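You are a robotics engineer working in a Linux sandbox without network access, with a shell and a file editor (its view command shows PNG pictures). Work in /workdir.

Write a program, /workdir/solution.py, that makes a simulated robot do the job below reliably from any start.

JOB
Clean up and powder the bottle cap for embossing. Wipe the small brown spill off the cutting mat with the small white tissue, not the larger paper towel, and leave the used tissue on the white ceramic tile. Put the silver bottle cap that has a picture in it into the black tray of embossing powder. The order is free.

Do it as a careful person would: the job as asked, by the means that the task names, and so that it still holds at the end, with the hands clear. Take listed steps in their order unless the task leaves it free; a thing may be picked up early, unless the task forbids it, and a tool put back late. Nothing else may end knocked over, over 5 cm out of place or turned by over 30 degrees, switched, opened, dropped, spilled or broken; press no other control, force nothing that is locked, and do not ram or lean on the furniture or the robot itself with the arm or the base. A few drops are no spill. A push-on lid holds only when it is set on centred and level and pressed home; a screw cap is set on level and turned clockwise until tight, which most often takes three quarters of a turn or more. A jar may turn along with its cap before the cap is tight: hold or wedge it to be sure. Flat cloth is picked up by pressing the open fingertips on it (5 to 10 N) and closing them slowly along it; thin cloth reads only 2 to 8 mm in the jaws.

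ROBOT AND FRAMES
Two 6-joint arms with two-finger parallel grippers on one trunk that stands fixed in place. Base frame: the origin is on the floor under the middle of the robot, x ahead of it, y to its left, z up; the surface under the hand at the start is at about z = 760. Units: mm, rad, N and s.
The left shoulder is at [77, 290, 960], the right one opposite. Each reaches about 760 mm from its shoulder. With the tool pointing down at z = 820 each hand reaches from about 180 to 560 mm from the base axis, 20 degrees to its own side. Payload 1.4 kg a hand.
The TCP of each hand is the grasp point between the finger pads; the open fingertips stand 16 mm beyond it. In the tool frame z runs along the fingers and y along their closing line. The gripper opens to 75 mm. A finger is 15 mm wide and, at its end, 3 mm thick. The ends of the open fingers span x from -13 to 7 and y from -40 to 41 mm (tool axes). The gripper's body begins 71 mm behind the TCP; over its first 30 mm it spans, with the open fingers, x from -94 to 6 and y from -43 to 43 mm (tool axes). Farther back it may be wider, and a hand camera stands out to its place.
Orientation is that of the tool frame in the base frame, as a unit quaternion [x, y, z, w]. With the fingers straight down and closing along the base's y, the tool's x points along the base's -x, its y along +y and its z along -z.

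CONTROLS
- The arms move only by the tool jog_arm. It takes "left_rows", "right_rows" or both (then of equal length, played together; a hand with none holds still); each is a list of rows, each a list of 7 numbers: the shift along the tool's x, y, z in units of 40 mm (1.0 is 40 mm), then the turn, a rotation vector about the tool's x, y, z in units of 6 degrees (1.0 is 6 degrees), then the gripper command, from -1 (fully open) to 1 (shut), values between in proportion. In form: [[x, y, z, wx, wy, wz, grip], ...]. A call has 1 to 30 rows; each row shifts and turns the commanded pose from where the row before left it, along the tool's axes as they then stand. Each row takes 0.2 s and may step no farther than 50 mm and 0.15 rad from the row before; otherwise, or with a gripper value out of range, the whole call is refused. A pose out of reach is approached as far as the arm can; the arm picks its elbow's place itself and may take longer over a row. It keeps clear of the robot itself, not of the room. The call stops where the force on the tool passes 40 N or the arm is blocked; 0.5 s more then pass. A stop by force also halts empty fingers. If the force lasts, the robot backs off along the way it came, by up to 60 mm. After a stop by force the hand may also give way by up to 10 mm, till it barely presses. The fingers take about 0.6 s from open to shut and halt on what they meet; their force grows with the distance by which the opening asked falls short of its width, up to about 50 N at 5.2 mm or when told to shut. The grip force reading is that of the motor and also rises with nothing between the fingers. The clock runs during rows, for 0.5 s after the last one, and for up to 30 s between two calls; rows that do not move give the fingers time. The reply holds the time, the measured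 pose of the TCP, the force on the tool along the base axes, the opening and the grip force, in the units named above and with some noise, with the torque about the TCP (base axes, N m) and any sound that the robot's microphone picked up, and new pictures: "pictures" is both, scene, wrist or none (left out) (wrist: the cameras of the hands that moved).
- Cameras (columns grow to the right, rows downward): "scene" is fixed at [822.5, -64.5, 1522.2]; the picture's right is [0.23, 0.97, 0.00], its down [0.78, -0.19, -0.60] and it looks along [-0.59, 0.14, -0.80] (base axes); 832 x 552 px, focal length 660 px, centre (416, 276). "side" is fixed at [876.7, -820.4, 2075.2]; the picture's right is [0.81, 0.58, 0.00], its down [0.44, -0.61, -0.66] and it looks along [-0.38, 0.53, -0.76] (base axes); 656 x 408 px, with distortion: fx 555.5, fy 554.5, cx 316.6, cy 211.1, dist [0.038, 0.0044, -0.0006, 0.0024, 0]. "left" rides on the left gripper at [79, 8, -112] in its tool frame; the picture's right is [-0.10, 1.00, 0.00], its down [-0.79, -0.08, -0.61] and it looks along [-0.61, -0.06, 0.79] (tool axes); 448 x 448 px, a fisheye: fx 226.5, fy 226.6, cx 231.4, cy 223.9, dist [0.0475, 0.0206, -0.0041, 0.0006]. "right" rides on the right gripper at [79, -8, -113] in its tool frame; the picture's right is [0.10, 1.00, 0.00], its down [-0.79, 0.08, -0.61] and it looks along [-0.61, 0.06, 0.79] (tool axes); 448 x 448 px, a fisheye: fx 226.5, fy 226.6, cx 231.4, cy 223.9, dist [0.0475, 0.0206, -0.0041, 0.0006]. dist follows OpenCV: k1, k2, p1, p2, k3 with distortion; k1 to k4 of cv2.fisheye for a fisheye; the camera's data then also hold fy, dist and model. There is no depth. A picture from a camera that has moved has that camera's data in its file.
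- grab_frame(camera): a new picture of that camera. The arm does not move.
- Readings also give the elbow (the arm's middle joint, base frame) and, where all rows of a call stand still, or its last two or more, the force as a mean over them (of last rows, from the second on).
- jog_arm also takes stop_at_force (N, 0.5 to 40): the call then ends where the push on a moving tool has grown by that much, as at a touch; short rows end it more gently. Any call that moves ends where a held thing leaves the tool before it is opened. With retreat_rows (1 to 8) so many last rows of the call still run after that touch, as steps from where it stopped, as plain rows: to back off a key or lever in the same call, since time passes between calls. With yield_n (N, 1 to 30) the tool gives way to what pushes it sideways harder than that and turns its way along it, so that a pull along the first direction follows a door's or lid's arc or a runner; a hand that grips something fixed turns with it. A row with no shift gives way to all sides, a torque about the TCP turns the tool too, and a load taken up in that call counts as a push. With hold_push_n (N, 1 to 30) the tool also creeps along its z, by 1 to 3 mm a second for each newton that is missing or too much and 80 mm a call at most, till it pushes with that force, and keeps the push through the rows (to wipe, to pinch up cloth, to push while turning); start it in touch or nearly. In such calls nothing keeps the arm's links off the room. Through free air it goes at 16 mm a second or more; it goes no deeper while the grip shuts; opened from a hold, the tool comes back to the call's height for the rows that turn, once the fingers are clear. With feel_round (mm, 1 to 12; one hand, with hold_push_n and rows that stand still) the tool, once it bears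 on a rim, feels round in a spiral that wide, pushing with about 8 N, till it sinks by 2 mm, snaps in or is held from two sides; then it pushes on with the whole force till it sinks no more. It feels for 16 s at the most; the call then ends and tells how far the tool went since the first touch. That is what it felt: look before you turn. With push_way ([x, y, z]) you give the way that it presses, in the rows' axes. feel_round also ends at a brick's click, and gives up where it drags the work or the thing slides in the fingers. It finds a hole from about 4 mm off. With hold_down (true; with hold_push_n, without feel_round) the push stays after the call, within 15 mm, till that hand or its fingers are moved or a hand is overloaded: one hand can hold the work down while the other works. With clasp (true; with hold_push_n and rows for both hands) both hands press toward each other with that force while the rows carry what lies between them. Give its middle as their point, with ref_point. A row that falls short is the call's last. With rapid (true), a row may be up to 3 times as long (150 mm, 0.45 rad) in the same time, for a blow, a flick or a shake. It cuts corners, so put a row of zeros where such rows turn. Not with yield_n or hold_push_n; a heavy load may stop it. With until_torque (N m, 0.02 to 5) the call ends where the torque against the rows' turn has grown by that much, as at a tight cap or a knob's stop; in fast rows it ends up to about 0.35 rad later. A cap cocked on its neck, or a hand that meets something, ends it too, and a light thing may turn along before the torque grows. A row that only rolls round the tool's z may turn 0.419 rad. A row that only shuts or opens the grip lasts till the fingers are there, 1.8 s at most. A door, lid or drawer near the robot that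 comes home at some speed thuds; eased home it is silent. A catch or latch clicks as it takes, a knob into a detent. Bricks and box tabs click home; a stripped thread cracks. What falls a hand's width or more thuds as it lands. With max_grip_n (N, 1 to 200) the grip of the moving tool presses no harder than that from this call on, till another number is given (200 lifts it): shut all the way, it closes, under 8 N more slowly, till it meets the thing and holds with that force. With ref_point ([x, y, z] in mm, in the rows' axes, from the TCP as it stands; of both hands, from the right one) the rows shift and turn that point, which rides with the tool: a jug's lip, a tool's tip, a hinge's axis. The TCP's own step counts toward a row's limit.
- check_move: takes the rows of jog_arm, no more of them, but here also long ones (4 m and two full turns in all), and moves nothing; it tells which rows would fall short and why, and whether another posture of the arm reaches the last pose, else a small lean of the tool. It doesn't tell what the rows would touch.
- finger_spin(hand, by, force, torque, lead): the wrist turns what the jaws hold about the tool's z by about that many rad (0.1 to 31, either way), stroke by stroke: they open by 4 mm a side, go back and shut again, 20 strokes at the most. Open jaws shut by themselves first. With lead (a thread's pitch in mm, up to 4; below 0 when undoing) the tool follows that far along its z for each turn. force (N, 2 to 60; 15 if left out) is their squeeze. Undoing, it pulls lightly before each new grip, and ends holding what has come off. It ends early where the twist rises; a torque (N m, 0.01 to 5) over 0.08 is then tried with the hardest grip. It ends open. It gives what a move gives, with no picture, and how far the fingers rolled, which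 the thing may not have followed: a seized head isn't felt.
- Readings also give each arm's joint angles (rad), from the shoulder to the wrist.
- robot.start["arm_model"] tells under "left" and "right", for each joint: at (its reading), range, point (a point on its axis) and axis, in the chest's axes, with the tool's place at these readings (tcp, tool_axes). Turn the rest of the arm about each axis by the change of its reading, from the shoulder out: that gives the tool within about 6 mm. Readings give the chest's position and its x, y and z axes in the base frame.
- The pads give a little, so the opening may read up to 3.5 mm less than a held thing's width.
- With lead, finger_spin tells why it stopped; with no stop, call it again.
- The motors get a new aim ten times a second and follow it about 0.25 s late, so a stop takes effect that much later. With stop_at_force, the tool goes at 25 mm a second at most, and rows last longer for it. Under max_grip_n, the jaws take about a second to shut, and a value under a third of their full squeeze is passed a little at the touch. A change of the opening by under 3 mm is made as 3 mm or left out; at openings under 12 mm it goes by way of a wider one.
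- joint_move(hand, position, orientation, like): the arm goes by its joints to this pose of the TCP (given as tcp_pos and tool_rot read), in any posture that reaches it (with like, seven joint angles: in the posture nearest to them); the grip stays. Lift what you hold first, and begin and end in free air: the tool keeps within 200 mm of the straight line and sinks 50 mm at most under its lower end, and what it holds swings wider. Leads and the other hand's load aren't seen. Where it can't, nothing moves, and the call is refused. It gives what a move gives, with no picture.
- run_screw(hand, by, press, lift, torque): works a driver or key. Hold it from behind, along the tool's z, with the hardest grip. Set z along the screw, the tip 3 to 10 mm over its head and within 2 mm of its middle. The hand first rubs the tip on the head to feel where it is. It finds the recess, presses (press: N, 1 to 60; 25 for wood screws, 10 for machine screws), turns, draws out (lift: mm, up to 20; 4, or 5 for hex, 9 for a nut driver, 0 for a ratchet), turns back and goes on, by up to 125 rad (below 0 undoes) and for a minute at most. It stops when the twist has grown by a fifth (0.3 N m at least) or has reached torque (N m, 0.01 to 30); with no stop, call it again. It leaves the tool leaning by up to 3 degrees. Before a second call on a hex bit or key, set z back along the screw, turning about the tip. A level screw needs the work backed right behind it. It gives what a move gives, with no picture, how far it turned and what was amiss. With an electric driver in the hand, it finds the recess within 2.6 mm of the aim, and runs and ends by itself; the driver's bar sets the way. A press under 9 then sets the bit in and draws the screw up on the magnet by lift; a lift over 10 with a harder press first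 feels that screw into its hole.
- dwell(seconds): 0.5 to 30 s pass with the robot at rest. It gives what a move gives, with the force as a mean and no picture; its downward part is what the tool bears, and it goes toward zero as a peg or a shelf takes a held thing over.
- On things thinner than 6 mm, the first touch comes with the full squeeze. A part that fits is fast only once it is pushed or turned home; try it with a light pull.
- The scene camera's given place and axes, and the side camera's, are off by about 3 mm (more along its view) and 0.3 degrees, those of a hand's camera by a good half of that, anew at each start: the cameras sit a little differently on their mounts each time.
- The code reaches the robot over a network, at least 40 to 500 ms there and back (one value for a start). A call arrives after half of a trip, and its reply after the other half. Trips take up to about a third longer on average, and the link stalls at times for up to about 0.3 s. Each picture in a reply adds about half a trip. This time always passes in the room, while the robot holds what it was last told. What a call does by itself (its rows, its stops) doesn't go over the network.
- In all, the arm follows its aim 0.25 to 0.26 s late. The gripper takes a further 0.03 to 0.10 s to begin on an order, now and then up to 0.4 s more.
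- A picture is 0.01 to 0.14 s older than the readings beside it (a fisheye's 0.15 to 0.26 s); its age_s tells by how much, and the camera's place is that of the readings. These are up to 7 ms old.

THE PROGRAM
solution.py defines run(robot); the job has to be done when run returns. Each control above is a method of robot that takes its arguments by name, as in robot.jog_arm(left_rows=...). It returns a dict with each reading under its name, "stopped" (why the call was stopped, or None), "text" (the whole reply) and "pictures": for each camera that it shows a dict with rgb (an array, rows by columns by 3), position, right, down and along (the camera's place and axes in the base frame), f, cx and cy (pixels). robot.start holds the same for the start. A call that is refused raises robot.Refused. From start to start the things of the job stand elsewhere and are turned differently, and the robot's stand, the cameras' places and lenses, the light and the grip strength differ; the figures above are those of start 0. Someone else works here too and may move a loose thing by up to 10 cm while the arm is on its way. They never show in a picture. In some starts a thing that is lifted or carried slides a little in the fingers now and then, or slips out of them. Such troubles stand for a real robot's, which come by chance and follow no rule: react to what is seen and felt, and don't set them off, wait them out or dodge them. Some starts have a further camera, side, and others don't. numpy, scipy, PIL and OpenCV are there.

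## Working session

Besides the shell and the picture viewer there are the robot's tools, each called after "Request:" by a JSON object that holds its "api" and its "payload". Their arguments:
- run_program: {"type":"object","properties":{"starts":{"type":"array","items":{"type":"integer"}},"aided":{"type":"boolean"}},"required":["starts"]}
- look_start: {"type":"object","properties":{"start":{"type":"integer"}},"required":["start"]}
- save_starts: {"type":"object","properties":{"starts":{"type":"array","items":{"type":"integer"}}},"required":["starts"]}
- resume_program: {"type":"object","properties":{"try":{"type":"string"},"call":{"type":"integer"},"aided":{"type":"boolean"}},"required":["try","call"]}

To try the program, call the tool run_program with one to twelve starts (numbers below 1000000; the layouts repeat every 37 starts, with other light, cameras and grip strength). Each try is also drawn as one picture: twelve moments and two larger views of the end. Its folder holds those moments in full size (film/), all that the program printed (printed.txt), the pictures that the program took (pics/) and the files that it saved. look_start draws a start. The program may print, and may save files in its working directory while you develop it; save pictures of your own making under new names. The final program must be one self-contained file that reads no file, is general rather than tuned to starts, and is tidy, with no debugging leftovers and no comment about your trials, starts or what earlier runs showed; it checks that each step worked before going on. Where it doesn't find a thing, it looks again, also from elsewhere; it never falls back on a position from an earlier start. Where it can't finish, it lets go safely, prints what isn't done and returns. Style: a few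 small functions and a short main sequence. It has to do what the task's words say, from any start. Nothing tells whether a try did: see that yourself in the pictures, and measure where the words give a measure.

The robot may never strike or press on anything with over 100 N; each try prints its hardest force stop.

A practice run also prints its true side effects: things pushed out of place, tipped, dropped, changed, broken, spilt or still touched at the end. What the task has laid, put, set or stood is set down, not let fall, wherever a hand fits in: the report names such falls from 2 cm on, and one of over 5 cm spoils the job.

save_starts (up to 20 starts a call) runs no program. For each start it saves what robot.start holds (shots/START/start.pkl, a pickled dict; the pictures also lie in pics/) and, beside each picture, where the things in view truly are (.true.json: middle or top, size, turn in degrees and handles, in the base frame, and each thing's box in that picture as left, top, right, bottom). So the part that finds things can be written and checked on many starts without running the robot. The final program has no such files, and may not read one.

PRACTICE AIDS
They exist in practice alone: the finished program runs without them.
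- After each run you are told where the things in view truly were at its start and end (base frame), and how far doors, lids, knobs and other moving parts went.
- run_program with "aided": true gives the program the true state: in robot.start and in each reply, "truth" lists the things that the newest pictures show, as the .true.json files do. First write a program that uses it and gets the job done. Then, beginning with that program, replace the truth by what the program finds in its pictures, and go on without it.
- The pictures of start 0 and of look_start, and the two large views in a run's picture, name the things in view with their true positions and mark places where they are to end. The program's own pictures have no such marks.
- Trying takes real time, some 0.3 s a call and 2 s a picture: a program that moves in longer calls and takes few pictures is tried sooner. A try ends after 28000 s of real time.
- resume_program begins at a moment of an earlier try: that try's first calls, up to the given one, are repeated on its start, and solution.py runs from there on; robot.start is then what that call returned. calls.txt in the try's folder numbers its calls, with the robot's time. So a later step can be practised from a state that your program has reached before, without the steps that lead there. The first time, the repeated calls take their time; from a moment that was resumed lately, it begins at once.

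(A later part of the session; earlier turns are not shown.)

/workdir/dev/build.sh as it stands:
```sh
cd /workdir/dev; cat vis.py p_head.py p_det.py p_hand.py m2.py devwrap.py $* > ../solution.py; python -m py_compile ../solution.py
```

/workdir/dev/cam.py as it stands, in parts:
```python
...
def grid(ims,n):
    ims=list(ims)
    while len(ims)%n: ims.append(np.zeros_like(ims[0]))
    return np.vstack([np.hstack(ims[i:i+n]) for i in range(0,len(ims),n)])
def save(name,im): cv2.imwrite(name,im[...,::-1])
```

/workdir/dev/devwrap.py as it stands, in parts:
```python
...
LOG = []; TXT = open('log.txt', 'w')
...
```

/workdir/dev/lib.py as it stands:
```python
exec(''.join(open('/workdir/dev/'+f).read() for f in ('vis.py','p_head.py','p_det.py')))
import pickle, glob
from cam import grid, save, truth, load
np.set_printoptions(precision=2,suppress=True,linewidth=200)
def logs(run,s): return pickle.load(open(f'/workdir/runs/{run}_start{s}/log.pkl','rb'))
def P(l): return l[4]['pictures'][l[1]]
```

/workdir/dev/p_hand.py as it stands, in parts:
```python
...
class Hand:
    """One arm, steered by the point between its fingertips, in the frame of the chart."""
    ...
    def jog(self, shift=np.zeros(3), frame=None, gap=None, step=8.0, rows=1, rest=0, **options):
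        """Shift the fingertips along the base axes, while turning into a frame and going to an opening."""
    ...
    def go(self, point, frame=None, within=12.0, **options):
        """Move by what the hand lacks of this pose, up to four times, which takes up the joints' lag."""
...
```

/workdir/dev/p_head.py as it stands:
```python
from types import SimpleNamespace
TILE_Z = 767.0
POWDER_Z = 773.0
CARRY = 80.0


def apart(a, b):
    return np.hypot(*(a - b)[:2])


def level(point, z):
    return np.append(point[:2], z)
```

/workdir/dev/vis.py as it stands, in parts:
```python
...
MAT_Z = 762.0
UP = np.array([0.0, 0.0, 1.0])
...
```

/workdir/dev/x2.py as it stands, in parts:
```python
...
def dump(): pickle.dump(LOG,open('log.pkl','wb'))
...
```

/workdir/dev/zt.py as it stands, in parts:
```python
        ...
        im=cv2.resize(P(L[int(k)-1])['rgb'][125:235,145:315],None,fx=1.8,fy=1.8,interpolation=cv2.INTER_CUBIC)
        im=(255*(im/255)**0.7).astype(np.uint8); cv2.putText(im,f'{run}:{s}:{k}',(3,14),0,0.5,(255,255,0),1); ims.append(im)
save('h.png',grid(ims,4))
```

```bash
cd /workdir/dev; cp ../solution.py old/sol_028.py; cat > zt2.py <<'E'
from lib import *
import sys
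ims=[]
for a in sys.argv[1:]:
    run,s,ks=a.split(':'); L=logs(run,s)
    for k in ks.split(','):
        im=cv2.resize(P(L[int(k)-1])['rgb'][135:235,165:295],None,fx=1.8,fy=1.8,interpolation=cv2.INTER_CUBIC)
        im=(255*(im/255)**0.7).astype(np.uint8); cv2.putText(im,f'{run}:{s}:{k}',(3,14),0,0.5,(255,255,0),1); ims.append(im)
save('h.png',grid(ims,6))
E
python zt2.py 028:22:7,8,11,13,14,15 028:31:7,8,11,13,14,15 028:32:7,8,11,13,14,15 028:15:7,8,11,13,14,15 028:23:7,8,11,13,14,15; for s in 22 31 32 15 23 24 33; do echo $s $(grep -E "^ +r (clean_up/pick|pick/press|pick/rise)" ../runs/028_start$s/log.txt | sed -n 5,10p | sed -E 's/.*at (\[[^]]*\]).*F (\[[^]]*\]) gap (.*)/\1 \3;/'); done
```

```text
22 [ 560.5 -138.6 764.6] 23.9 0.0 ; [ 560.7 -138.7 764.3] 23.9 0.0 ; [ 562.6 -135.5 765.6] 1.6 38.4 ; [ 555. -137.6 767.2] 1.6 38.6 ; [ 549.7 -139.8 829.6] 1.6 38.7 ; [ 574.3 -266.1 824.7] 22.9 0.0 ;
31 [559.5 -88.5 761.7] 24.0 0.0 ; [559.4 -88.5 761.3] 24.0 0.1 ; [562.6 -87.5 762.5] 1.4 52.1 ; [551.1 -92.1 764.6] 1.4 52.0 ; [548.6 -94.7 829.9] 1.4 52.3 ;
32 [565.8 -42.7 762.6] 24.0 0.0 ; [566. -42.8 762.5] 24.0 0.1 ; [568.5 -39.6 763.8] 1.4 54.0 ; [557.6 -45.3 765.7] 1.4 54.3 ; [554.4 -47.1 829.5] 1.4 54.6 ;
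15 [567.9 -89.5 765.9] 24.1 0.0 ; [568. -89.5 765.7] 24.1 0.0 ; [571.2 -87.2 766.7] 1.4 59.0 ; [561.2 -91.5 771.2] 1.4 58.6 ; [556.6 -93.3 827.4] 1.4 59.0 ; [561.7 -91.5 848.1] 1.4 58.5 ;
23 [555.3 -87.7 790.8] 24.1 0.0 ; [556.8 -87.3 787.2] 24.1 0.1 ; [553.7 -88.8 780.2] 24.1 0.0 ; [552.4 -90.1 769. ] 24.1 0.0 ; [550.6 -90.4 760.3] 24.1 0.0 ; [550.5 -90.3 759.9] 24.1 0.2 ;
24 [556.9 -95.6 767.9] 24.1 0.1 ; [556.9 -95.4 763.6] 24.1 0.2 ; [557.1 -95.4 763.2] 24.1 0.0 ; [559.8 -94.5 764.8] 1.7 28.6 ; [549.9 -98.7 768.3] 1.7 28.8 ; [550. -99. 838.7] 1.7 28.5 ;
33 [ 565.5 -101.5 767.4] 23.9 0.0 ; [ 564.9 -101.7 766.1] 23.9 0.1 ; [569.4 -99.4 766.8] 1.3 58.6 ; [ 561.4 -103. 768.3] 1.3 59.1 ; [ 556.4 -105.5 830. ] 1.3 59.1 ;
```

View /workdir/dev/h.png

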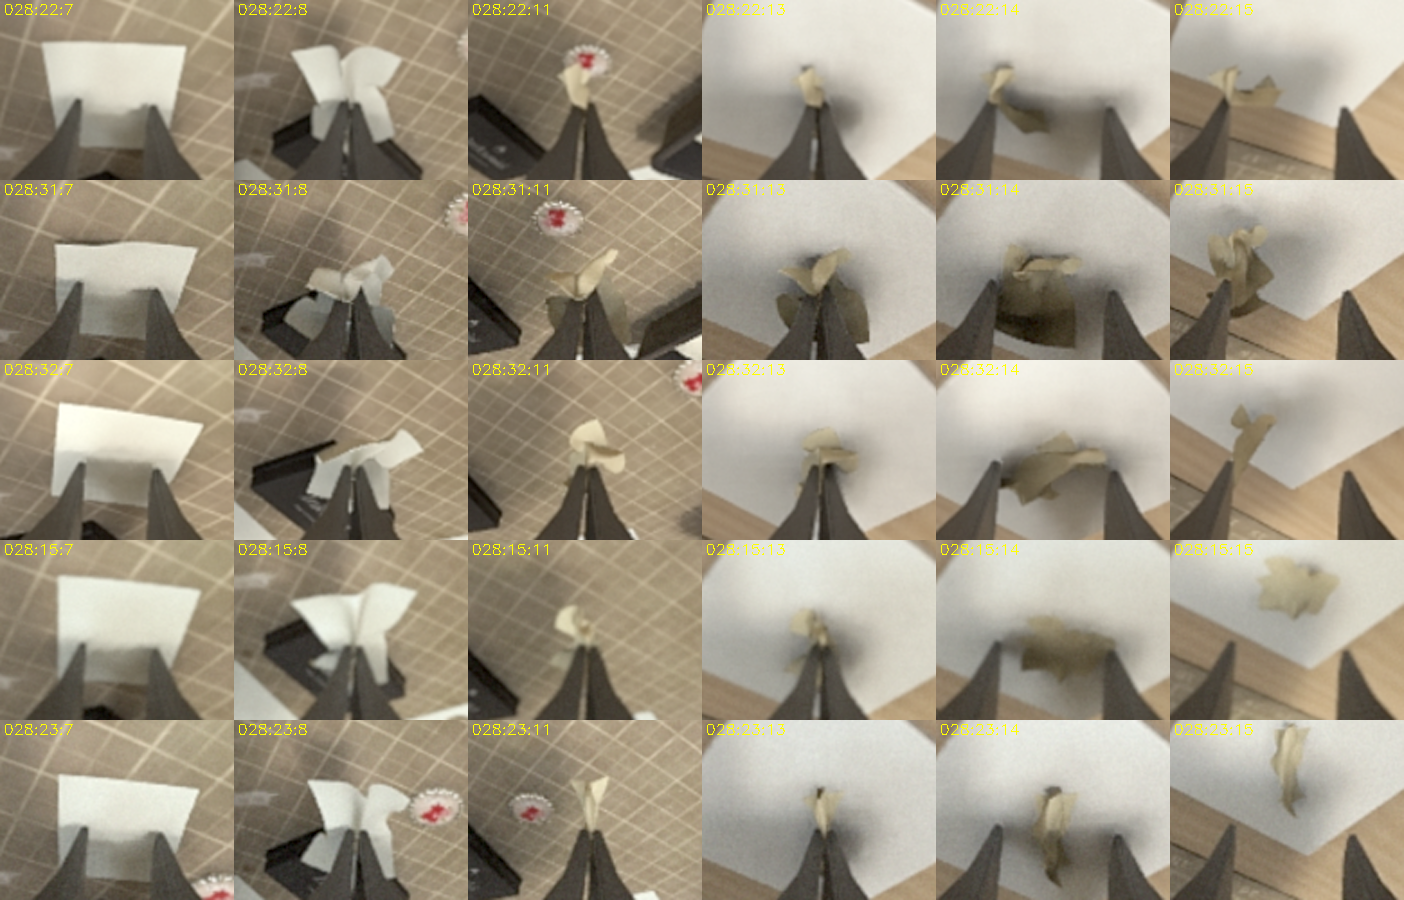

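```bash
cd /workdir/dev; cat > callat.py <<'E'
import sys,re
# call number of the last jog whose log line matches, first occurrence
run,s,pat=sys.argv[1:4]; nth=int(sys.argv[4]) if len(sys.argv)>4 else 0
d=f'../runs/{run}_start{s}/'; calls=[l.split() for l in open(d+'calls.txt')]
t=[float(re.search(r't=(\d+)',l)[1]) for l in open(d+'log.txt') if re.search(pat,l) and 't=' in l][nth]
print(s,t,[(c[0],c[1],c[3][:4]) for c in calls if len(c)>3 and c[0].isdigit() and abs(float(c[1])-t)<1.3])
E
for s in 22 31 32; do python callat.py 028 $s pick/rise; python callat.py 028 $s pick/press 1; done
cat > x9.py <<'E'

def run(robot):
    h = Hand(robot, 'right'); h.gap = 1.0
    def true(name):
        for c in ('right', 'scene'):
            rep = robot.grab_frame(camera=c); T = rep['truth']; T = T.get('things', T) if isinstance(T, dict) else T
            if c == 'right': LOG.append(('x', 'right', h.tip, h.frame, rep))
            for t in T:
                if t.get('name') == name and 'centre' in t: return np.array(t['centre'], float)
    at = level(h.tip, MAT_Z); frame = h.frame
    for _ in range(3): true('small tissue')
    h.go(at + 12 * UP, frame, 5); h.jog(gap=40, rows=8, rest=2); h.go(at + 50 * UP, frame); print('z', true('small tissue')[2])
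_run = run
def run(robot):
    try: _run(robot)
    finally: pickle.dump(LOG, open('log.pkl', 'wb'))
E
sh build.sh x9.py
```

```text
22 80.0 [('38', '79.9', 'jog_'), ('39', '80.0', 'grab')]
22 73.0 [('33', '72.2', 'jog_'), ('34', '73.4', 'jog_'), ('35', '73.4', 'grab')]
31 82.0 [('38', '81.9', 'jog_'), ('39', '81.9', 'grab')]
31 75.0 [('33', '73.8', 'jog_'), ('34', '75.0', 'jog_'), ('35', '75.0', 'grab')]
32 86.0 [('38', '86.0', 'jog_'), ('39', '86.1', 'grab')]
32 78.0 [('33', '76.7', 'jog_'), ('34', '77.9', 'jog_'), ('35', '78.0', 'grab')]
```

Request:
{"api": "resume_program", "payload": {"try": "028_start31", "call": 38, "aided": true}}

```text
start 31: the program ran to its end; ended at 91 s after 9 calls; force stops 0; side effects: wipe was laid on the spill, not wiped over it; picture: runs/029_start31/film.png
truly, at the start (base frame, mm): small tissue middle [565.0, -89.0, 763.0], its own corners [[529.0, -79.0, 762.0], [546.0, -121.0, 762.0], [601.0, -99.0, 762.0], [585.0, -57.0, 762.0]], 100% lying open; ceramic tile top [300.0, -150.0, 767.0], turned -93.0 degrees; picture bottle cap middle [532.0, -38.0, 764.0], turned -117.0 degrees; powder tray middle [514.0, 139.0, 783.0], turned -3.0 degrees; ceramic tile middle [300.0, -150.0, 763.0], turned -90.0 degrees; punch lever middle [588.0, -272.0, 797.0], turned to -0.0 degrees (shut 0.0, open 14.0); circle punch middle [583.0, -243.0, 787.0], turned 78.0 degrees; tweezers middle [478.0, -458.0, 764.0], turned 0.0 degrees; blank bottle cap middle [637.0, -272.0, 776.0], turned -90.0 degrees; tweezers leaf middle [480.0, -464.0, 764.0], turned to -0.0 degrees (shut 0.0, open 5.0); ink pad lid middle [662.0, -48.0, 775.0], turned 59.0 degrees; embossing ink pad middle [662.0, -48.0, 768.0], turned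 59.0 degrees
truly, at the end (base frame, mm): small tissue middle [557.0, -101.0, 768.0], its own corners [[534.0, -92.0, 773.0], [542.0, -119.0, 775.0], [575.0, -121.0, 774.0], [569.0, -80.0, 783.0]], 55% lying open; ceramic tile top [300.0, -150.0, 767.0], turned -93.0 degrees; picture bottle cap middle [532.0, -38.0, 764.0], turned -117.0 degrees; powder tray middle [514.0, 139.0, 783.0], turned -3.0 degrees; ink pad lid middle [662.0, -48.0, 775.0], turned 59.0 degrees; embossing ink pad middle [662.0, -48.0, 768.0], turned 59.0 degrees; circle punch middle [583.0, -243.0, 787.0], turned 78.0 degrees; cutting mat middle [701.0, -50.0, 761.0], turned -90.0 degrees; punch lever middle [588.0, -272.0, 797.0], turned to -0.0 degrees (shut 0.0, open 14.0); lighter safety switch middle [728.0, -123.0, 772.0], slid to 0.0 (shut 0.0, open 5.0); blank bottle cap middle [637.0, -272.0, 776.0], turned -90.0 degrees; utility lighter middle [802.0, -128.0, 772.0], turned -90.0 degrees; wooden block middle [670.0, -286.0, 768.0], turned -12.0 degrees; lighter trigger middle [773.0, -134.0, 773.0], slid to -0.0 (shut 0.0, open 8.0); paper towel middle [779.0, -80.0, 762.0], its own corners [[796.0, 0.0, 762.0], [704.0, -114.0, 762.0], [761.0, -160.0, 762.0], [853.0, -46.0, 762.0]], 100% lying open; ceramic tile middle [300.0, -150.0, 763.0], turned -90.0 degrees
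truly, parts that move: punch lever turns from 0 (shut) to 14 (open) degrees: -0 at the start, -0 to -0 on the way, -0 at the end; tweezers leaf turns from 0 (shut) to 5 (open) degrees: -0 at the start, -0 to -0 on the way, -0 at the end; heat tool switch slides from 0 (shut) to 12 (open) mm: 0 at the start, 0 to 0 on the way, 0 at the end; lighter safety switch slides from 0 (shut) to 5 (open) mm: 0 at the start, 0 to 0 on the way, 0 at the end; lighter trigger slides from 0 (shut) to 8 (open) mm: -0 at the start, -0 to -0 on the way, -0 at the end
z 768.0
```

Request:
{"api": "resume_program", "payload": {"try": "028_start32", "call": 38, "aided": true}}

```text
start 32: the program ran to its end; ended at 96 s after 9 calls; force stops 0; side effects: wipe was laid on the spill, not wiped over it; picture: runs/030_start32/film.png
truly, at the start (base frame, mm): small tissue middle [565.0, -39.0, 763.0], its own corners [[529.0, -29.0, 762.0], [546.0, -71.0, 762.0], [601.0, -49.0, 762.0], [585.0, -7.0, 762.0]], 100% lying open; ceramic tile top [300.0, -100.0, 767.0], turned -93.0 degrees; picture bottle cap middle [457.0, 64.0, 764.0], turned 23.0 degrees; powder tray middle [490.0, 258.0, 783.0], turned 86.0 degrees; ceramic tile middle [300.0, -100.0, 763.0], turned -90.0 degrees; punch lever middle [588.0, -222.0, 797.0], turned to -0.0 degrees (shut 0.0, open 14.0); circle punch middle [583.0, -193.0, 787.0], turned 78.0 degrees
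truly, at the end (base frame, mm): small tissue middle [555.0, -42.0, 765.0], its own corners [[533.0, -28.0, 769.0], [536.0, -66.0, 775.0], [586.0, -47.0, 765.0], [571.0, -14.0, 763.0]], 74% lying open; ceramic tile top [300.0, -100.0, 767.0], turned -93.0 degrees; picture bottle cap middle [457.0, 64.0, 764.0], turned 23.0 degrees; powder tray middle [490.0, 258.0, 783.0], turned 86.0 degrees; ink pad lid middle [662.0, 2.0, 775.0], turned 59.0 degrees; embossing ink pad middle [662.0, 2.0, 768.0], turned 59.0 degrees; circle punch middle [583.0, -193.0, 787.0], turned 78.0 degrees; cutting mat middle [701.0, 0.0, 761.0], turned -90.0 degrees; punch lever middle [588.0, -222.0, 797.0], turned to -0.0 degrees (shut 0.0, open 14.0); lighter safety switch middle [728.0, -73.0, 772.0], slid to 0.0 (shut 0.0, open 5.0); utility lighter middle [802.0, -78.0, 772.0], turned -90.0 degrees; lighter trigger middle [773.0, -84.0, 773.0], slid to -0.0 (shut 0.0, open 8.0); wooden block middle [670.0, -236.0, 768.0], turned -12.0 degrees; paper towel middle [779.0, -30.0, 762.0], its own corners [[796.0, 50.0, 762.0], [704.0, -64.0, 762.0], [762.0, -110.0, 762.0], [853.0, 4.0, 762.0]], 100% lying open; craft pin middle [763.0, -155.0, 763.0], turned -48.0 degrees; ceramic tile middle [300.0, -100.0, 763.0], turned -90.0 degrees
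truly, parts that move: punch lever turns from 0 (shut) to 14 (open) degrees: -0 at the start, -0 to -0 on the way, -0 at the end; tweezers leaf turns from 0 (shut) to 5 (open) degrees: -0 at the start, -0 to -0 on the way, -0 at the end; heat tool switch slides from 0 (shut) to 12 (open) mm: 0 at the start, 0 to 0 on the way, 0 at the end; lighter safety switch slides from 0 (shut) to 5 (open) mm: 0 at the start, 0 to 0 on the way, 0 at the end; lighter trigger slides from 0 (shut) to 8 (open) mm: -0 at the start, -0 to -0 on the way, -0 at the end
z 765.0
```

Request:
{"api": "resume_program", "payload": {"try": "028_start22", "call": 38, "aided": true}}

```text
start 22: the program ran to its end; ended at 89 s after 9 calls; force stops 0; side effects: wipe was laid on the spill, not wiped over it; picture: runs/031_start22/film.png
truly, at the start (base frame, mm): small tissue middle [565.0, -139.0, 763.0], its own corners [[529.0, -129.0, 762.0], [546.0, -171.0, 762.0], [601.0, -149.0, 762.0], [585.0, -107.0, 762.0]], 100% lying open; ceramic tile top [300.0, -200.0, 767.0], turned -93.0 degrees; picture bottle cap middle [544.0, -73.0, 764.0], turned -123.0 degrees; powder tray middle [510.0, 82.0, 783.0], turned -90.0 degrees; ceramic tile middle [300.0, -200.0, 763.0], turned -90.0 degrees; circle punch middle [583.0, -293.0, 787.0], turned 78.0 degrees; punch lever middle [588.0, -322.0, 797.0], turned to -0.0 degrees (shut 0.0, open 14.0); ink pad lid middle [662.0, -98.0, 775.0], turned 59.0 degrees; blank bottle cap middle [637.0, -322.0, 776.0], turned -90.0 degrees; embossing ink pad middle [662.0, -98.0, 768.0], turned 59.0 degrees
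truly, at the end (base frame, mm): small tissue middle [555.0, -141.0, 765.0], its own corners [[526.0, -135.0, 769.0], [537.0, -168.0, 765.0], [588.0, -148.0, 762.0], [570.0, -113.0, 763.0]], 74% lying open; ceramic tile top [300.0, -200.0, 767.0], turned -93.0 degrees; picture bottle cap middle [544.0, -73.0, 764.0], turned -123.0 degrees; powder tray middle [510.0, 82.0, 783.0], turned -90.0 degrees; ink pad lid middle [662.0, -98.0, 775.0], turned 59.0 degrees; embossing ink pad middle [662.0, -98.0, 768.0], turned 59.0 degrees; circle punch middle [583.0, -293.0, 787.0], turned 78.0 degrees; cutting mat middle [701.0, -100.0, 761.0], turned -90.0 degrees; punch lever middle [588.0, -322.0, 797.0], turned to -0.0 degrees (shut 0.0, open 14.0); lighter safety switch middle [728.0, -173.0, 772.0], slid to 0.0 (shut 0.0, open 5.0); blank bottle cap middle [637.0, -322.0, 776.0], turned -90.0 degrees; utility lighter middle [802.0, -178.0, 772.0], turned -90.0 degrees; lighter trigger middle [773.0, -184.0, 773.0], slid to -0.0 (shut 0.0, open 8.0); wooden block middle [670.0, -336.0, 768.0], turned -12.0 degrees; paper towel middle [779.0, -130.0, 762.0], its own corners [[796.0, -50.0, 762.0], [704.0, -164.0, 762.0], [761.0, -210.0, 762.0], [853.0, -96.0, 762.0]], 100% lying open; craft pin middle [763.0, -255.0, 763.0], turned -48.0 degrees
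truly, parts that move: punch lever turns from 0 (shut) to 14 (open) degrees: -0 at the start, -0 to -0 on the way, -0 at the end; tweezers leaf turns from 0 (shut) to 5 (open) degrees: -0 at the start, -0 to -0 on the way, -0 at the end; heat tool switch slides from 0 (shut) to 12 (open) mm: 0 at the start, 0 to 0 on the way, 0 at the end; lighter safety switch slides from 0 (shut) to 5 (open) mm: 0 at the start, 0 to 0 on the way, 0 at the end; lighter trigger slides from 0 (shut) to 8 (open) mm: -0 at the start, -0 to -0 on the way, -0 at the end
z 765.0
```

```bash
cd /workdir/dev; python zt2.py 029:31:1,2,3,4 030:32:1,2,3,4 031:22:1,2,3,4
```

```text
(no output)
```

View /workdir/dev/h.png

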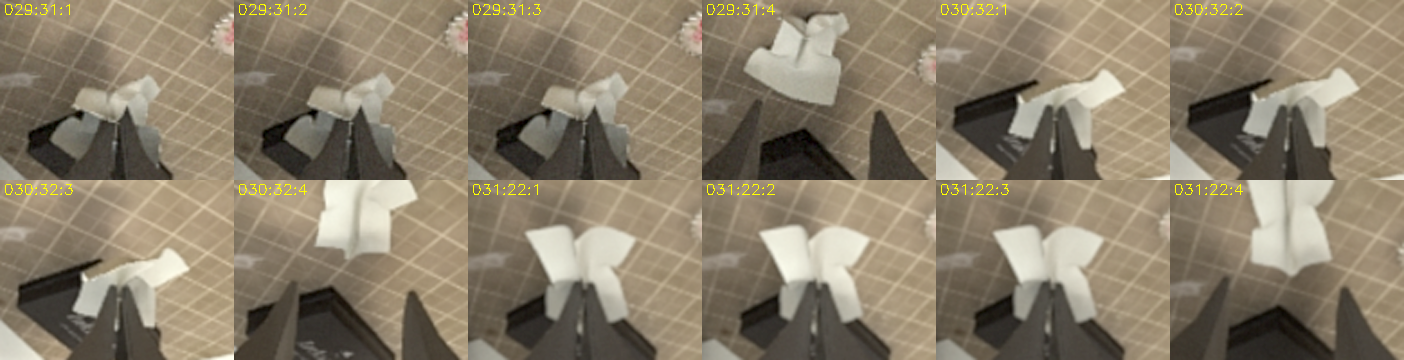

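```bash
cd /workdir/dev; cat build.sh; cat p_head.py p_hand.py m2.py devwrap.py
```

```text
cd /workdir/dev; cat vis.py p_head.py p_det.py p_hand.py m2.py devwrap.py $* > ../solution.py; python -m py_compile ../solution.py
from types import SimpleNamespace
TILE_Z = 767.0
POWDER_Z = 773.0
CARRY = 80.0


def apart(a, b):
    return np.hypot(*(a - b)[:2])


def level(point, z):
    return np.append(point[:2], z)




# ---------------------------------------------------------------- moving a hand

TIP = np.array([5.0, 0.0, 16.0])


class Trouble(Exception):
    """A step has not worked."""


class Hand:
    """One arm, steered by the point between its fingertips, in the frame of the chart."""

    def __init__(self, robot, name):
        self.robot, self.name, self.reading = robot, name, robot.start
        self.base = np.array(robot.start["arm_model"][name]["point"][0]) + robot.start["chest position"]
        self.chart, self.aligned, self.parked = None, False, False
        self.turn_error, self.shift_error = np.eye(3), np.zeros(3)
        self.gap, self.held, self.taken_from = 75.0, None, None

    def read(self, key):
        return np.array(self.reading[f"{self.name}_{key}"], float)

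    @property
    def frame(self):
        return self.turn_error @ Rotation.from_quat(self.read("tool_rot")).as_matrix()

    @property
    def tip(self):
        return self.read("tcp_pos") + self.shift_error + self.frame @ TIP

    def reach(self, point):
        return apart(point, self.base)

    def lean_for(self, point, twist=0.0):
        """How far the fingers have to lean outward to reach the point, in degrees."""
        return max(0.225 * (self.reach(point) - 455) / np.cos(np.radians(twist)), 20)

    def frame_for(self, point, twist=0.0):
        """Fingers down with a level closing line, heading away from the arm's base but for the twist."""
        x, y, _ = point - self.base
        angles = np.degrees(np.arctan2(y, x)) + twist, 180 - min(self.lean_for(point, twist), 45)
        return Rotation.from_euler("ZY", angles, degrees=True).as_matrix()

    def jog(self, shift=np.zeros(3), frame=None, gap=None, step=8.0, rows=1, rest=0, **options):
        """Shift the fingertips along the base axes, while turning into a frame and going to an opening."""
        frame = self.frame if frame is None else frame
        gap = self.gap if gap is None else gap
        shift = shift + (self.frame - frame) @ TIP
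        turn = Rotation.from_matrix(self.frame.T @ frame).as_rotvec()
        count = int(np.ceil(max(np.linalg.norm(shift) / step, np.linalg.norm(turn) / 0.09, rows)))
        plan = []
        for i, opening in enumerate(np.linspace(self.gap, gap, count + 1)[1:]):
            axes = Rotation.from_quat(self.read("tool_rot")) * Rotation.from_rotvec(turn * i / count)
            plan.append([*axes.inv().apply(shift) / count / 40, *np.degrees(turn) / count / 6, 1 - opening / 37.5])
        plan = np.array(plan + [[0] * 6 + plan[-1][6:]] * rest).tolist()
        self.gap, self.parked = gap, False
        for first in range(0, len(plan), 30):
            self.reading = self.robot.jog_arm(**{f"{self.name}_rows": plan[first:first + 30]}, **options)
            if self.held and (self.read("finger_gap") < self.held.thinnest or self.read("gripper_force") < 1.5):
                lost, self.held = self.held, None
                lost.at = level(self.tip, MAT_Z)
                raise Trouble(f"the {lost.name} is not in the fingers")
            if self.reading["stopped"]:
                raise Trouble(f"the {self.name} arm stopped: {self.reading['stopped']}")

    def go(self, point, frame=None, within=12.0, **options):
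        """Move by what the hand lacks of this pose, up to four times, which takes up the joints' lag."""
        for gain in (1, 0.7, 0.7, 0.7):
            self.jog(gain * (point - self.tip), frame, **options)
            if np.linalg.norm(point - self.tip) < within:
                return
        if np.linalg.norm(point - self.tip) > within + 12:
            raise Trouble(f"the {self.name} hand does not get where it is sent")

    def rise(self):
        """Straight up, clear of everything on the desk."""
        if self.tip[2] < MAT_Z + CARRY - 15:
            self.go(level(self.tip, MAT_Z + CARRY), within=15, step=10)

    def swing(self, ahead, aside):
        point = level(self.base + [ahead, aside * np.sign(self.base[1]), 0], MAT_Z + 200)
        self.go(point, self.frame_for(point), 40, step=25)

    def travel(self, point, height, twist=0.0, **options):
        if self.parked:
            self.swing(240, 130)
        self.rise()
        self.go(level(point, MAT_Z + height), self.frame_for(point, twist), step=15 if self.held else 25, **options)

    def park(self):
        """Round to the arm's own side, clear of the other arm and of the cameras' view."""
        if not self.parked:
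            self.rise()
            self.swing(240, 130)
            self.swing(0, 280)
            self.parked = True

    def press(self, depth):
        """Rest the fingertips on the mat with the command this far beyond, drawing back by what the wrist gives."""
        along = self.frame[:, 2]
        way = -UP + 0.9 * level(along, 0) / along[2]
        command = self.tip[2]
        for _ in range(8):
            pressed = self.tip[2] - command
            if pressed > depth - 1.5 and (self.tip[2] < MAT_Z + 6 or pressed > depth + 4):
                break
            down = max(depth + 1 - pressed, 5)
            command -= down
            self.jog(down * way, step=5, rest=1)
        if abs(self.tip[2] - MAT_Z) > 14:
            raise Trouble(f"the {self.name} hand did not come down on the mat")

    def fit(self, pic, raw, centre):
        """Match, turn and shift of the hand's true pose against the one that is read, starting from a guess."""
        fitted, match, share = refine_alignment(pic, self.chart, centre)
        axes = [[p[key] for key in ("right", "down", "along")] for p in (fitted, raw)]
        turn, tcp = Rotation.align_vectors(*axes)[0], self.read("tcp_pos")
        shift = fitted["position"] + turn.apply(tcp - raw["position"]) - tcp
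        likely = match + share > 1.17 and np.linalg.norm(shift) < 24 and turn.magnitude() < 0.15
        self.match = (match, share)
        return match * likely, turn.as_matrix(), shift

    def look(self, align=True):
        """A picture of the hand's camera; laying it over the chart tells where the hand truly is."""
        raw = self.robot.grab_frame(camera=self.name)["pictures"][self.name]
        pic = displaced(raw, self.turn_error, self.read("tcp_pos"), self.shift_error)
        centre = level((pic["position"] + self.tip) / 2, MAT_Z)
        if align:
            fits = [self.fit(pic, raw, centre)]
            if not self.aligned or fits[0][0] < 0.65:
                spread = ((-2, 0, 2), 9) if self.aligned else ((-6, -3, 0, 3, 6), 25)
                fits = fits * self.aligned + [self.fit(search_alignment(pic, self.chart, centre, *spread), raw, centre)]
            match, turn, shift = max(fits, key=lambda fit: fit[0])
            self.match = (match, self.match[1])
            if match > 0.55:
                self.turn_error, self.shift_error, self.aligned = turn, shift, True
        return displaced(raw, self.turn_error, self.read("tcp_pos"), self.shift_error)


# ---------------------------------------------------------------- the job

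MIDDLE = np.array([490.0, 0.0, MAT_Z])
LOOKOUTS = [(500, -90), (490, 130), (380, -150), (400, 260), (580, 0)]
TRIES = 6


def nearest(hands, point):
    """The hand nearest to a place; the other one makes way."""
    hand, other = sorted(hands, key=lambda hand: hand.reach(point))
    other.park()
    return hand


def overview(hands, camera="scene"):
    for hand in hands:
        hand.park()
    return hands[0].robot.grab_frame(camera=camera)["pictures"][camera]


def views(hands):
    """New pictures of the desk: from the fixed cameras first, then from the hands."""
    for camera in ("scene", "side"):
        if camera in hands[0].robot.start["pictures"]:
            yield overview(hands, camera)
    for x, y in LOOKOUTS:
        point = np.array([x, y, MAT_Z])
        hand = nearest(hands, point)
        hand.travel(point, 130)
        yield hand.look()


def locate(hands, thing):
    """Look for a thing from close by: where it last was, then wherever a search of the desk suggests."""
    guesses = itertools.chain([thing], (thing.find(pic, MIDDLE, 330) for pic in views(hands)))
    for guess in guesses:
        log('guess', thing.name, guess and guess.at)
        if guess and guess.at is not None and min(hand.reach(guess.at) for hand in hands) < 690:
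            hand = nearest(hands, guess.at)
            hand.travel(guess.at + 30 * (hand.base - guess.at) / hand.reach(guess.at), 120)
            pic = hand.look()
            found = thing.find(pic, guess.at, 130)
            log('found', thing.name, found and found.at)
            if found:
                thing.at, found.pic = found.at, pic
                return found
    raise Trouble(f"the {thing.name} was not found")


def plan_grip(hands, at, goal):
    """The hand and twist with room for the fingers, an upright grip and, if it can be, reach for the goal."""
    tall = tall_things(overview(hands), at)

    def cost(option):
        hand, twist = option
        lean, cramped = hand.lean_for(at, twist), np.sum(tall * footprint(hand.frame_for(at, twist)))
        return cramped / 15 + max(lean, min(hand.lean_for(goal), 40)) + 0.3 * lean + 10 * max(lean - 45, 0) + 0.05 * abs(twist)

    return min(itertools.product(hands, range(-60, 61, 15)), key=cost)


def pick(hands, thing, goal):
    """Come down over a thing, watching it, rest the fingertips on the mat and close them slowly."""
    at = locate(hands, thing).at
    hand, twist = plan_grip(hands, at, goal)
    log('PLAN', thing.name, hand.name, twist, at)
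    hand.travel(at, CARRY, twist, gap=thing.opening)
    frame = hand.frame_for(at, twist)
    for height in (60, 34):
        hand.go(level(at, MAT_Z + height), frame, 8)
        found = thing.find(hand.look(), at, 40)
        log('found', found and found.at - at)
        if not found or apart(found.at, at) > 25:
            raise Trouble(f"the {thing.name} is no longer where it was")
        at = level(found.at, MAT_Z)
    hand.go(at + 18 * UP, frame, 8)
    hand.go(at + 7 * UP, frame, 3)
    hand.press(thing.depth); hand.look(); log('target', at)
    hand.jog(gap=thing.shut, rows=int((hand.gap - thing.shut) / 3.1), rest=3, max_grip_n=thing.squeeze)
    hand.held, hand.taken_from = thing, at
    thing.find = thing.find_again
    hand.jog((thing.depth + 10) * UP)
    hand.rise(); hand.look(False)
    return hand


def set_down(hand, at):
    """Lower what the hand holds onto a place, let go of it and rise."""
    frame = hand.frame_for(at)
    for height, within in ((50, 10), (25, 8), (10, 5), (2, 3)):
        hand.go(at + height * UP, frame, within)
    hand.look(False)
    thing, hand.held = hand.held, None
    thing.at = at
    hand.jog(gap=thing.release, rows=8, rest=2); hand.look(False)
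    hand.go(at + 45 * UP, frame, 8)


def put(hand, place, surface):
    """Carry the held thing over its place, make sure where that is now, and set it down."""
    for height in (CARRY, CARRY, 130, CARRY):
        hand.travel(place.at, height)
        found = place.find(hand.look(align=False), place.at, 130)
        log('found', place.name, found and found.at - place.at)
        if found:
            moved, place.at = apart(found.at, place.at), found.at
            if moved < 25:
                return set_down(hand, level(place.at, surface))
    raise Trouble(f"the {place.name} is no longer where it was")


def measure(hand, spill):
    hand.travel(spill.at + 30 * (spill.at - hand.base) / hand.reach(spill.at), 85)
    return stain(hand.look(), spill.at)


def wipe(hand, spill):
    """Let the tissue soak up the puddle, then brush to and fro, till no more than a thin film shows."""
    amount, at = measure(hand, spill)
    spill.amount = spill.amount or amount
    for _ in range(3):
        frame = hand.frame_for(at)
        hand.go(at + 30 * UP, frame)
        hand.look()
        for height, within in ((12, 4), (5, 3)):
            hand.go(at + height * UP, frame, within)
        hand.robot.dwell(seconds=10)
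        for aside in (25, -25, 25, -25, 0):
            hand.go(at + aside * frame[:, 1] + 5 * UP, frame, 6, step=4)
        hand.robot.dwell(seconds=15)
        amount, at = measure(hand, spill)
        log('RES', len(LOG), round(amount), round(spill.amount), round(amount / spill.amount, 3), at - spill.at)
        spill.gone = amount < 0.4 * spill.amount
        if spill.gone:
            return


def shed(hand, tile):
    """A wet tissue may cling to a finger: spread it on the tile till it stays there."""
    at = level(tile.at, TILE_Z)
    frame = hand.frame_for(at)
    for _ in range(4):
        if bears_tissue(hand.look(align=False), at):
            return
        log('TROUBLE shed')
        hand.go(at + 20 * UP, frame, gap=12)
        hand.go(at + 7 * UP, frame, 3)
        hand.press(12)
        hand.jog(-12 * np.cross(frame[:, 1], UP), gap=40, rows=9, rest=2)
        hand.jog(20 * UP)
        hand.go(at + 45 * UP, frame, 8)


def clean_up(hands, spill, tissue, tile):
    """Whether the tissue has done its work and lies on the tile; if not, go about it."""
    if bears_tissue(locate(hands, tile).pic, tile.at) and spill.amount:
        return True
    if spill.at is None:
        locate(hands, spill)
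    hand = pick(hands, tissue, tile.at)
    if not spill.gone:
        wipe(hand, spill)
    put(hand, tile, TILE_Z)
    shed(hand, tile)


def powder_cap(hands, cap, tray):
    """Whether the cap lies in the tray; if not, bring it there, or to where the other hand can take it."""
    if bears_cap(locate(hands, tray)):
        return True
    room = find_room(overview(hands), MIDDLE, 80)
    hand = pick(hands, cap, tray.at)
    if hand.lean_for(tray.at) < 40:
        put(hand, tray, POWDER_Z)
    else:
        log('room', room)
        hand.travel(room, CARRY)
        hand.look()
        set_down(hand, room)


def let_go(hands):
    """Put back what a hand still holds."""
    for hand in hands:
        if hand.held:
            hand.travel(hand.taken_from, CARRY)
            set_down(hand, hand.taken_from)


def persist(step, hands, *things):
    """Repeat a step till it finds its work done."""
    for _ in range(TRIES):
        try:
            let_go(hands)
            if step(hands, *things):
                return True
        except (Trouble, hands[0].robot.Refused) as trouble:
            print(f"Trying again: {trouble}")
            log('TROUBLE', trouble)
    return False


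def setup(robot):
    hands = [Hand(robot, name) for name in ("left", "right")]
    chart = overview(hands)
    for hand in hands:
        hand.chart = chart
    LOG.append(('chart', 'scene', None, None, {'pictures': {'scene': chart}}))
    spill = SimpleNamespace(name="spill", find=find_spill, at=None, amount=0, gone=False)
    tile = SimpleNamespace(name="tile", find=find_tile, at=None)
    tray = SimpleNamespace(name="tray", find=find_tray, at=None)
    tissue = SimpleNamespace(name="tissue", find=find_tissue, find_again=find_wad, at=None, opening=24, depth=18, shut=1.0, squeeze=200, thinnest=0.5, release=40)
    cap = SimpleNamespace(name="cap", find=find_cap, find_again=find_cap, at=None, opening=45, depth=14, shut=0, squeeze=4, thinnest=24, release=48)
    return hands, spill, tile, tray, tissue, cap


def run(robot):
    hands, spill, tile, tray, tissue, cap = setup(robot)
    if not persist(clean_up, hands, spill, tissue, tile):
        print("Not done: the used tissue is not on the tile.")
    if not spill.gone:
        print("Not done: the spill is not wiped off.")
    if not persist(powder_cap, hands, cap, tray):
        print("Not done: the cap is not in the tray.")
    let_go(hands)
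    for hand in hands:
        hand.park()


# ---- development logging (not part of the final program)
import pickle, traceback
np.set_printoptions(precision=1, suppress=True, linewidth=200)
LOG = []; TXT = open('log.txt', 'w')
def log(*a): print(*a, file=TXT, flush=True)
def angles(R):
    a = Rotation.from_matrix(R @ np.diag([-1, 1, -1.])).as_euler('ZXY', degrees=True); return np.array([a[0], -a[2], a[1]])
import sys
def _who():
    f = sys._getframe(2); n = []
    while f and f.f_code.co_name not in ('run',) and len(n) < 2:
        if f.f_code.co_name not in ('go', '_m', '_g', '<genexpr>', '<lambda>', '_s'): n.append(f.f_code.co_name[:9])
        f = f.f_back
    return '/'.join(n[::-1])
_jog, _look, _go = Hand.jog, Hand.look, Hand.go
def _g(s, point, *a, **k):
    s._goal = point
    try: return _go(s, point, *a, **k)
    finally: s._goal = None
def _m(s, *a, **k):
    try: return _jog(s, *a, **k)
    finally: _ml(s)
def _ml(s):
    g = getattr(s, '_goal', None)
    log(f"    {s.name[0]} {_who():19s} t={s.reading['time']:.0f} at", s.tip, angles(s.frame), 'off', '-' if g is None else s.tip - g, 'F', s.read('wrist_force'), 'gap', s.read('finger_gap'), s.read('gripper_force'), s.reading['stopped'] or '', *[f'!{k}: {v}' for k, v in s.reading.items() if 'reach' in k or 'short' in k or 'sound' in k or 'clear' in k])
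def _l(s, *a, **k):
    pic = _look(s, *a, **k)
    LOG.append((_who(), s.name, s.tip, s.frame, {'pictures': {s.name: pic}, s.name + '_tcp_pos': s.read('tcp_pos')}))
    log(f"#{len(LOG):<3d}{s.name[0]} {_who():19s} look at", s.tip, angles(s.frame), 'match %.2f %.2f err' % getattr(s, "match", (-1, -1)), s.shift_error, Rotation.from_matrix(s.turn_error).as_rotvec(degrees=True))
    return pic
Hand.jog, Hand.look, Hand.go = _m, _l, _g
_run = run
def run(robot):
    try: _run(robot)
    except Exception: log(traceback.format_exc()); raise
    finally: pickle.dump(LOG, open('log.pkl', 'wb'))
```

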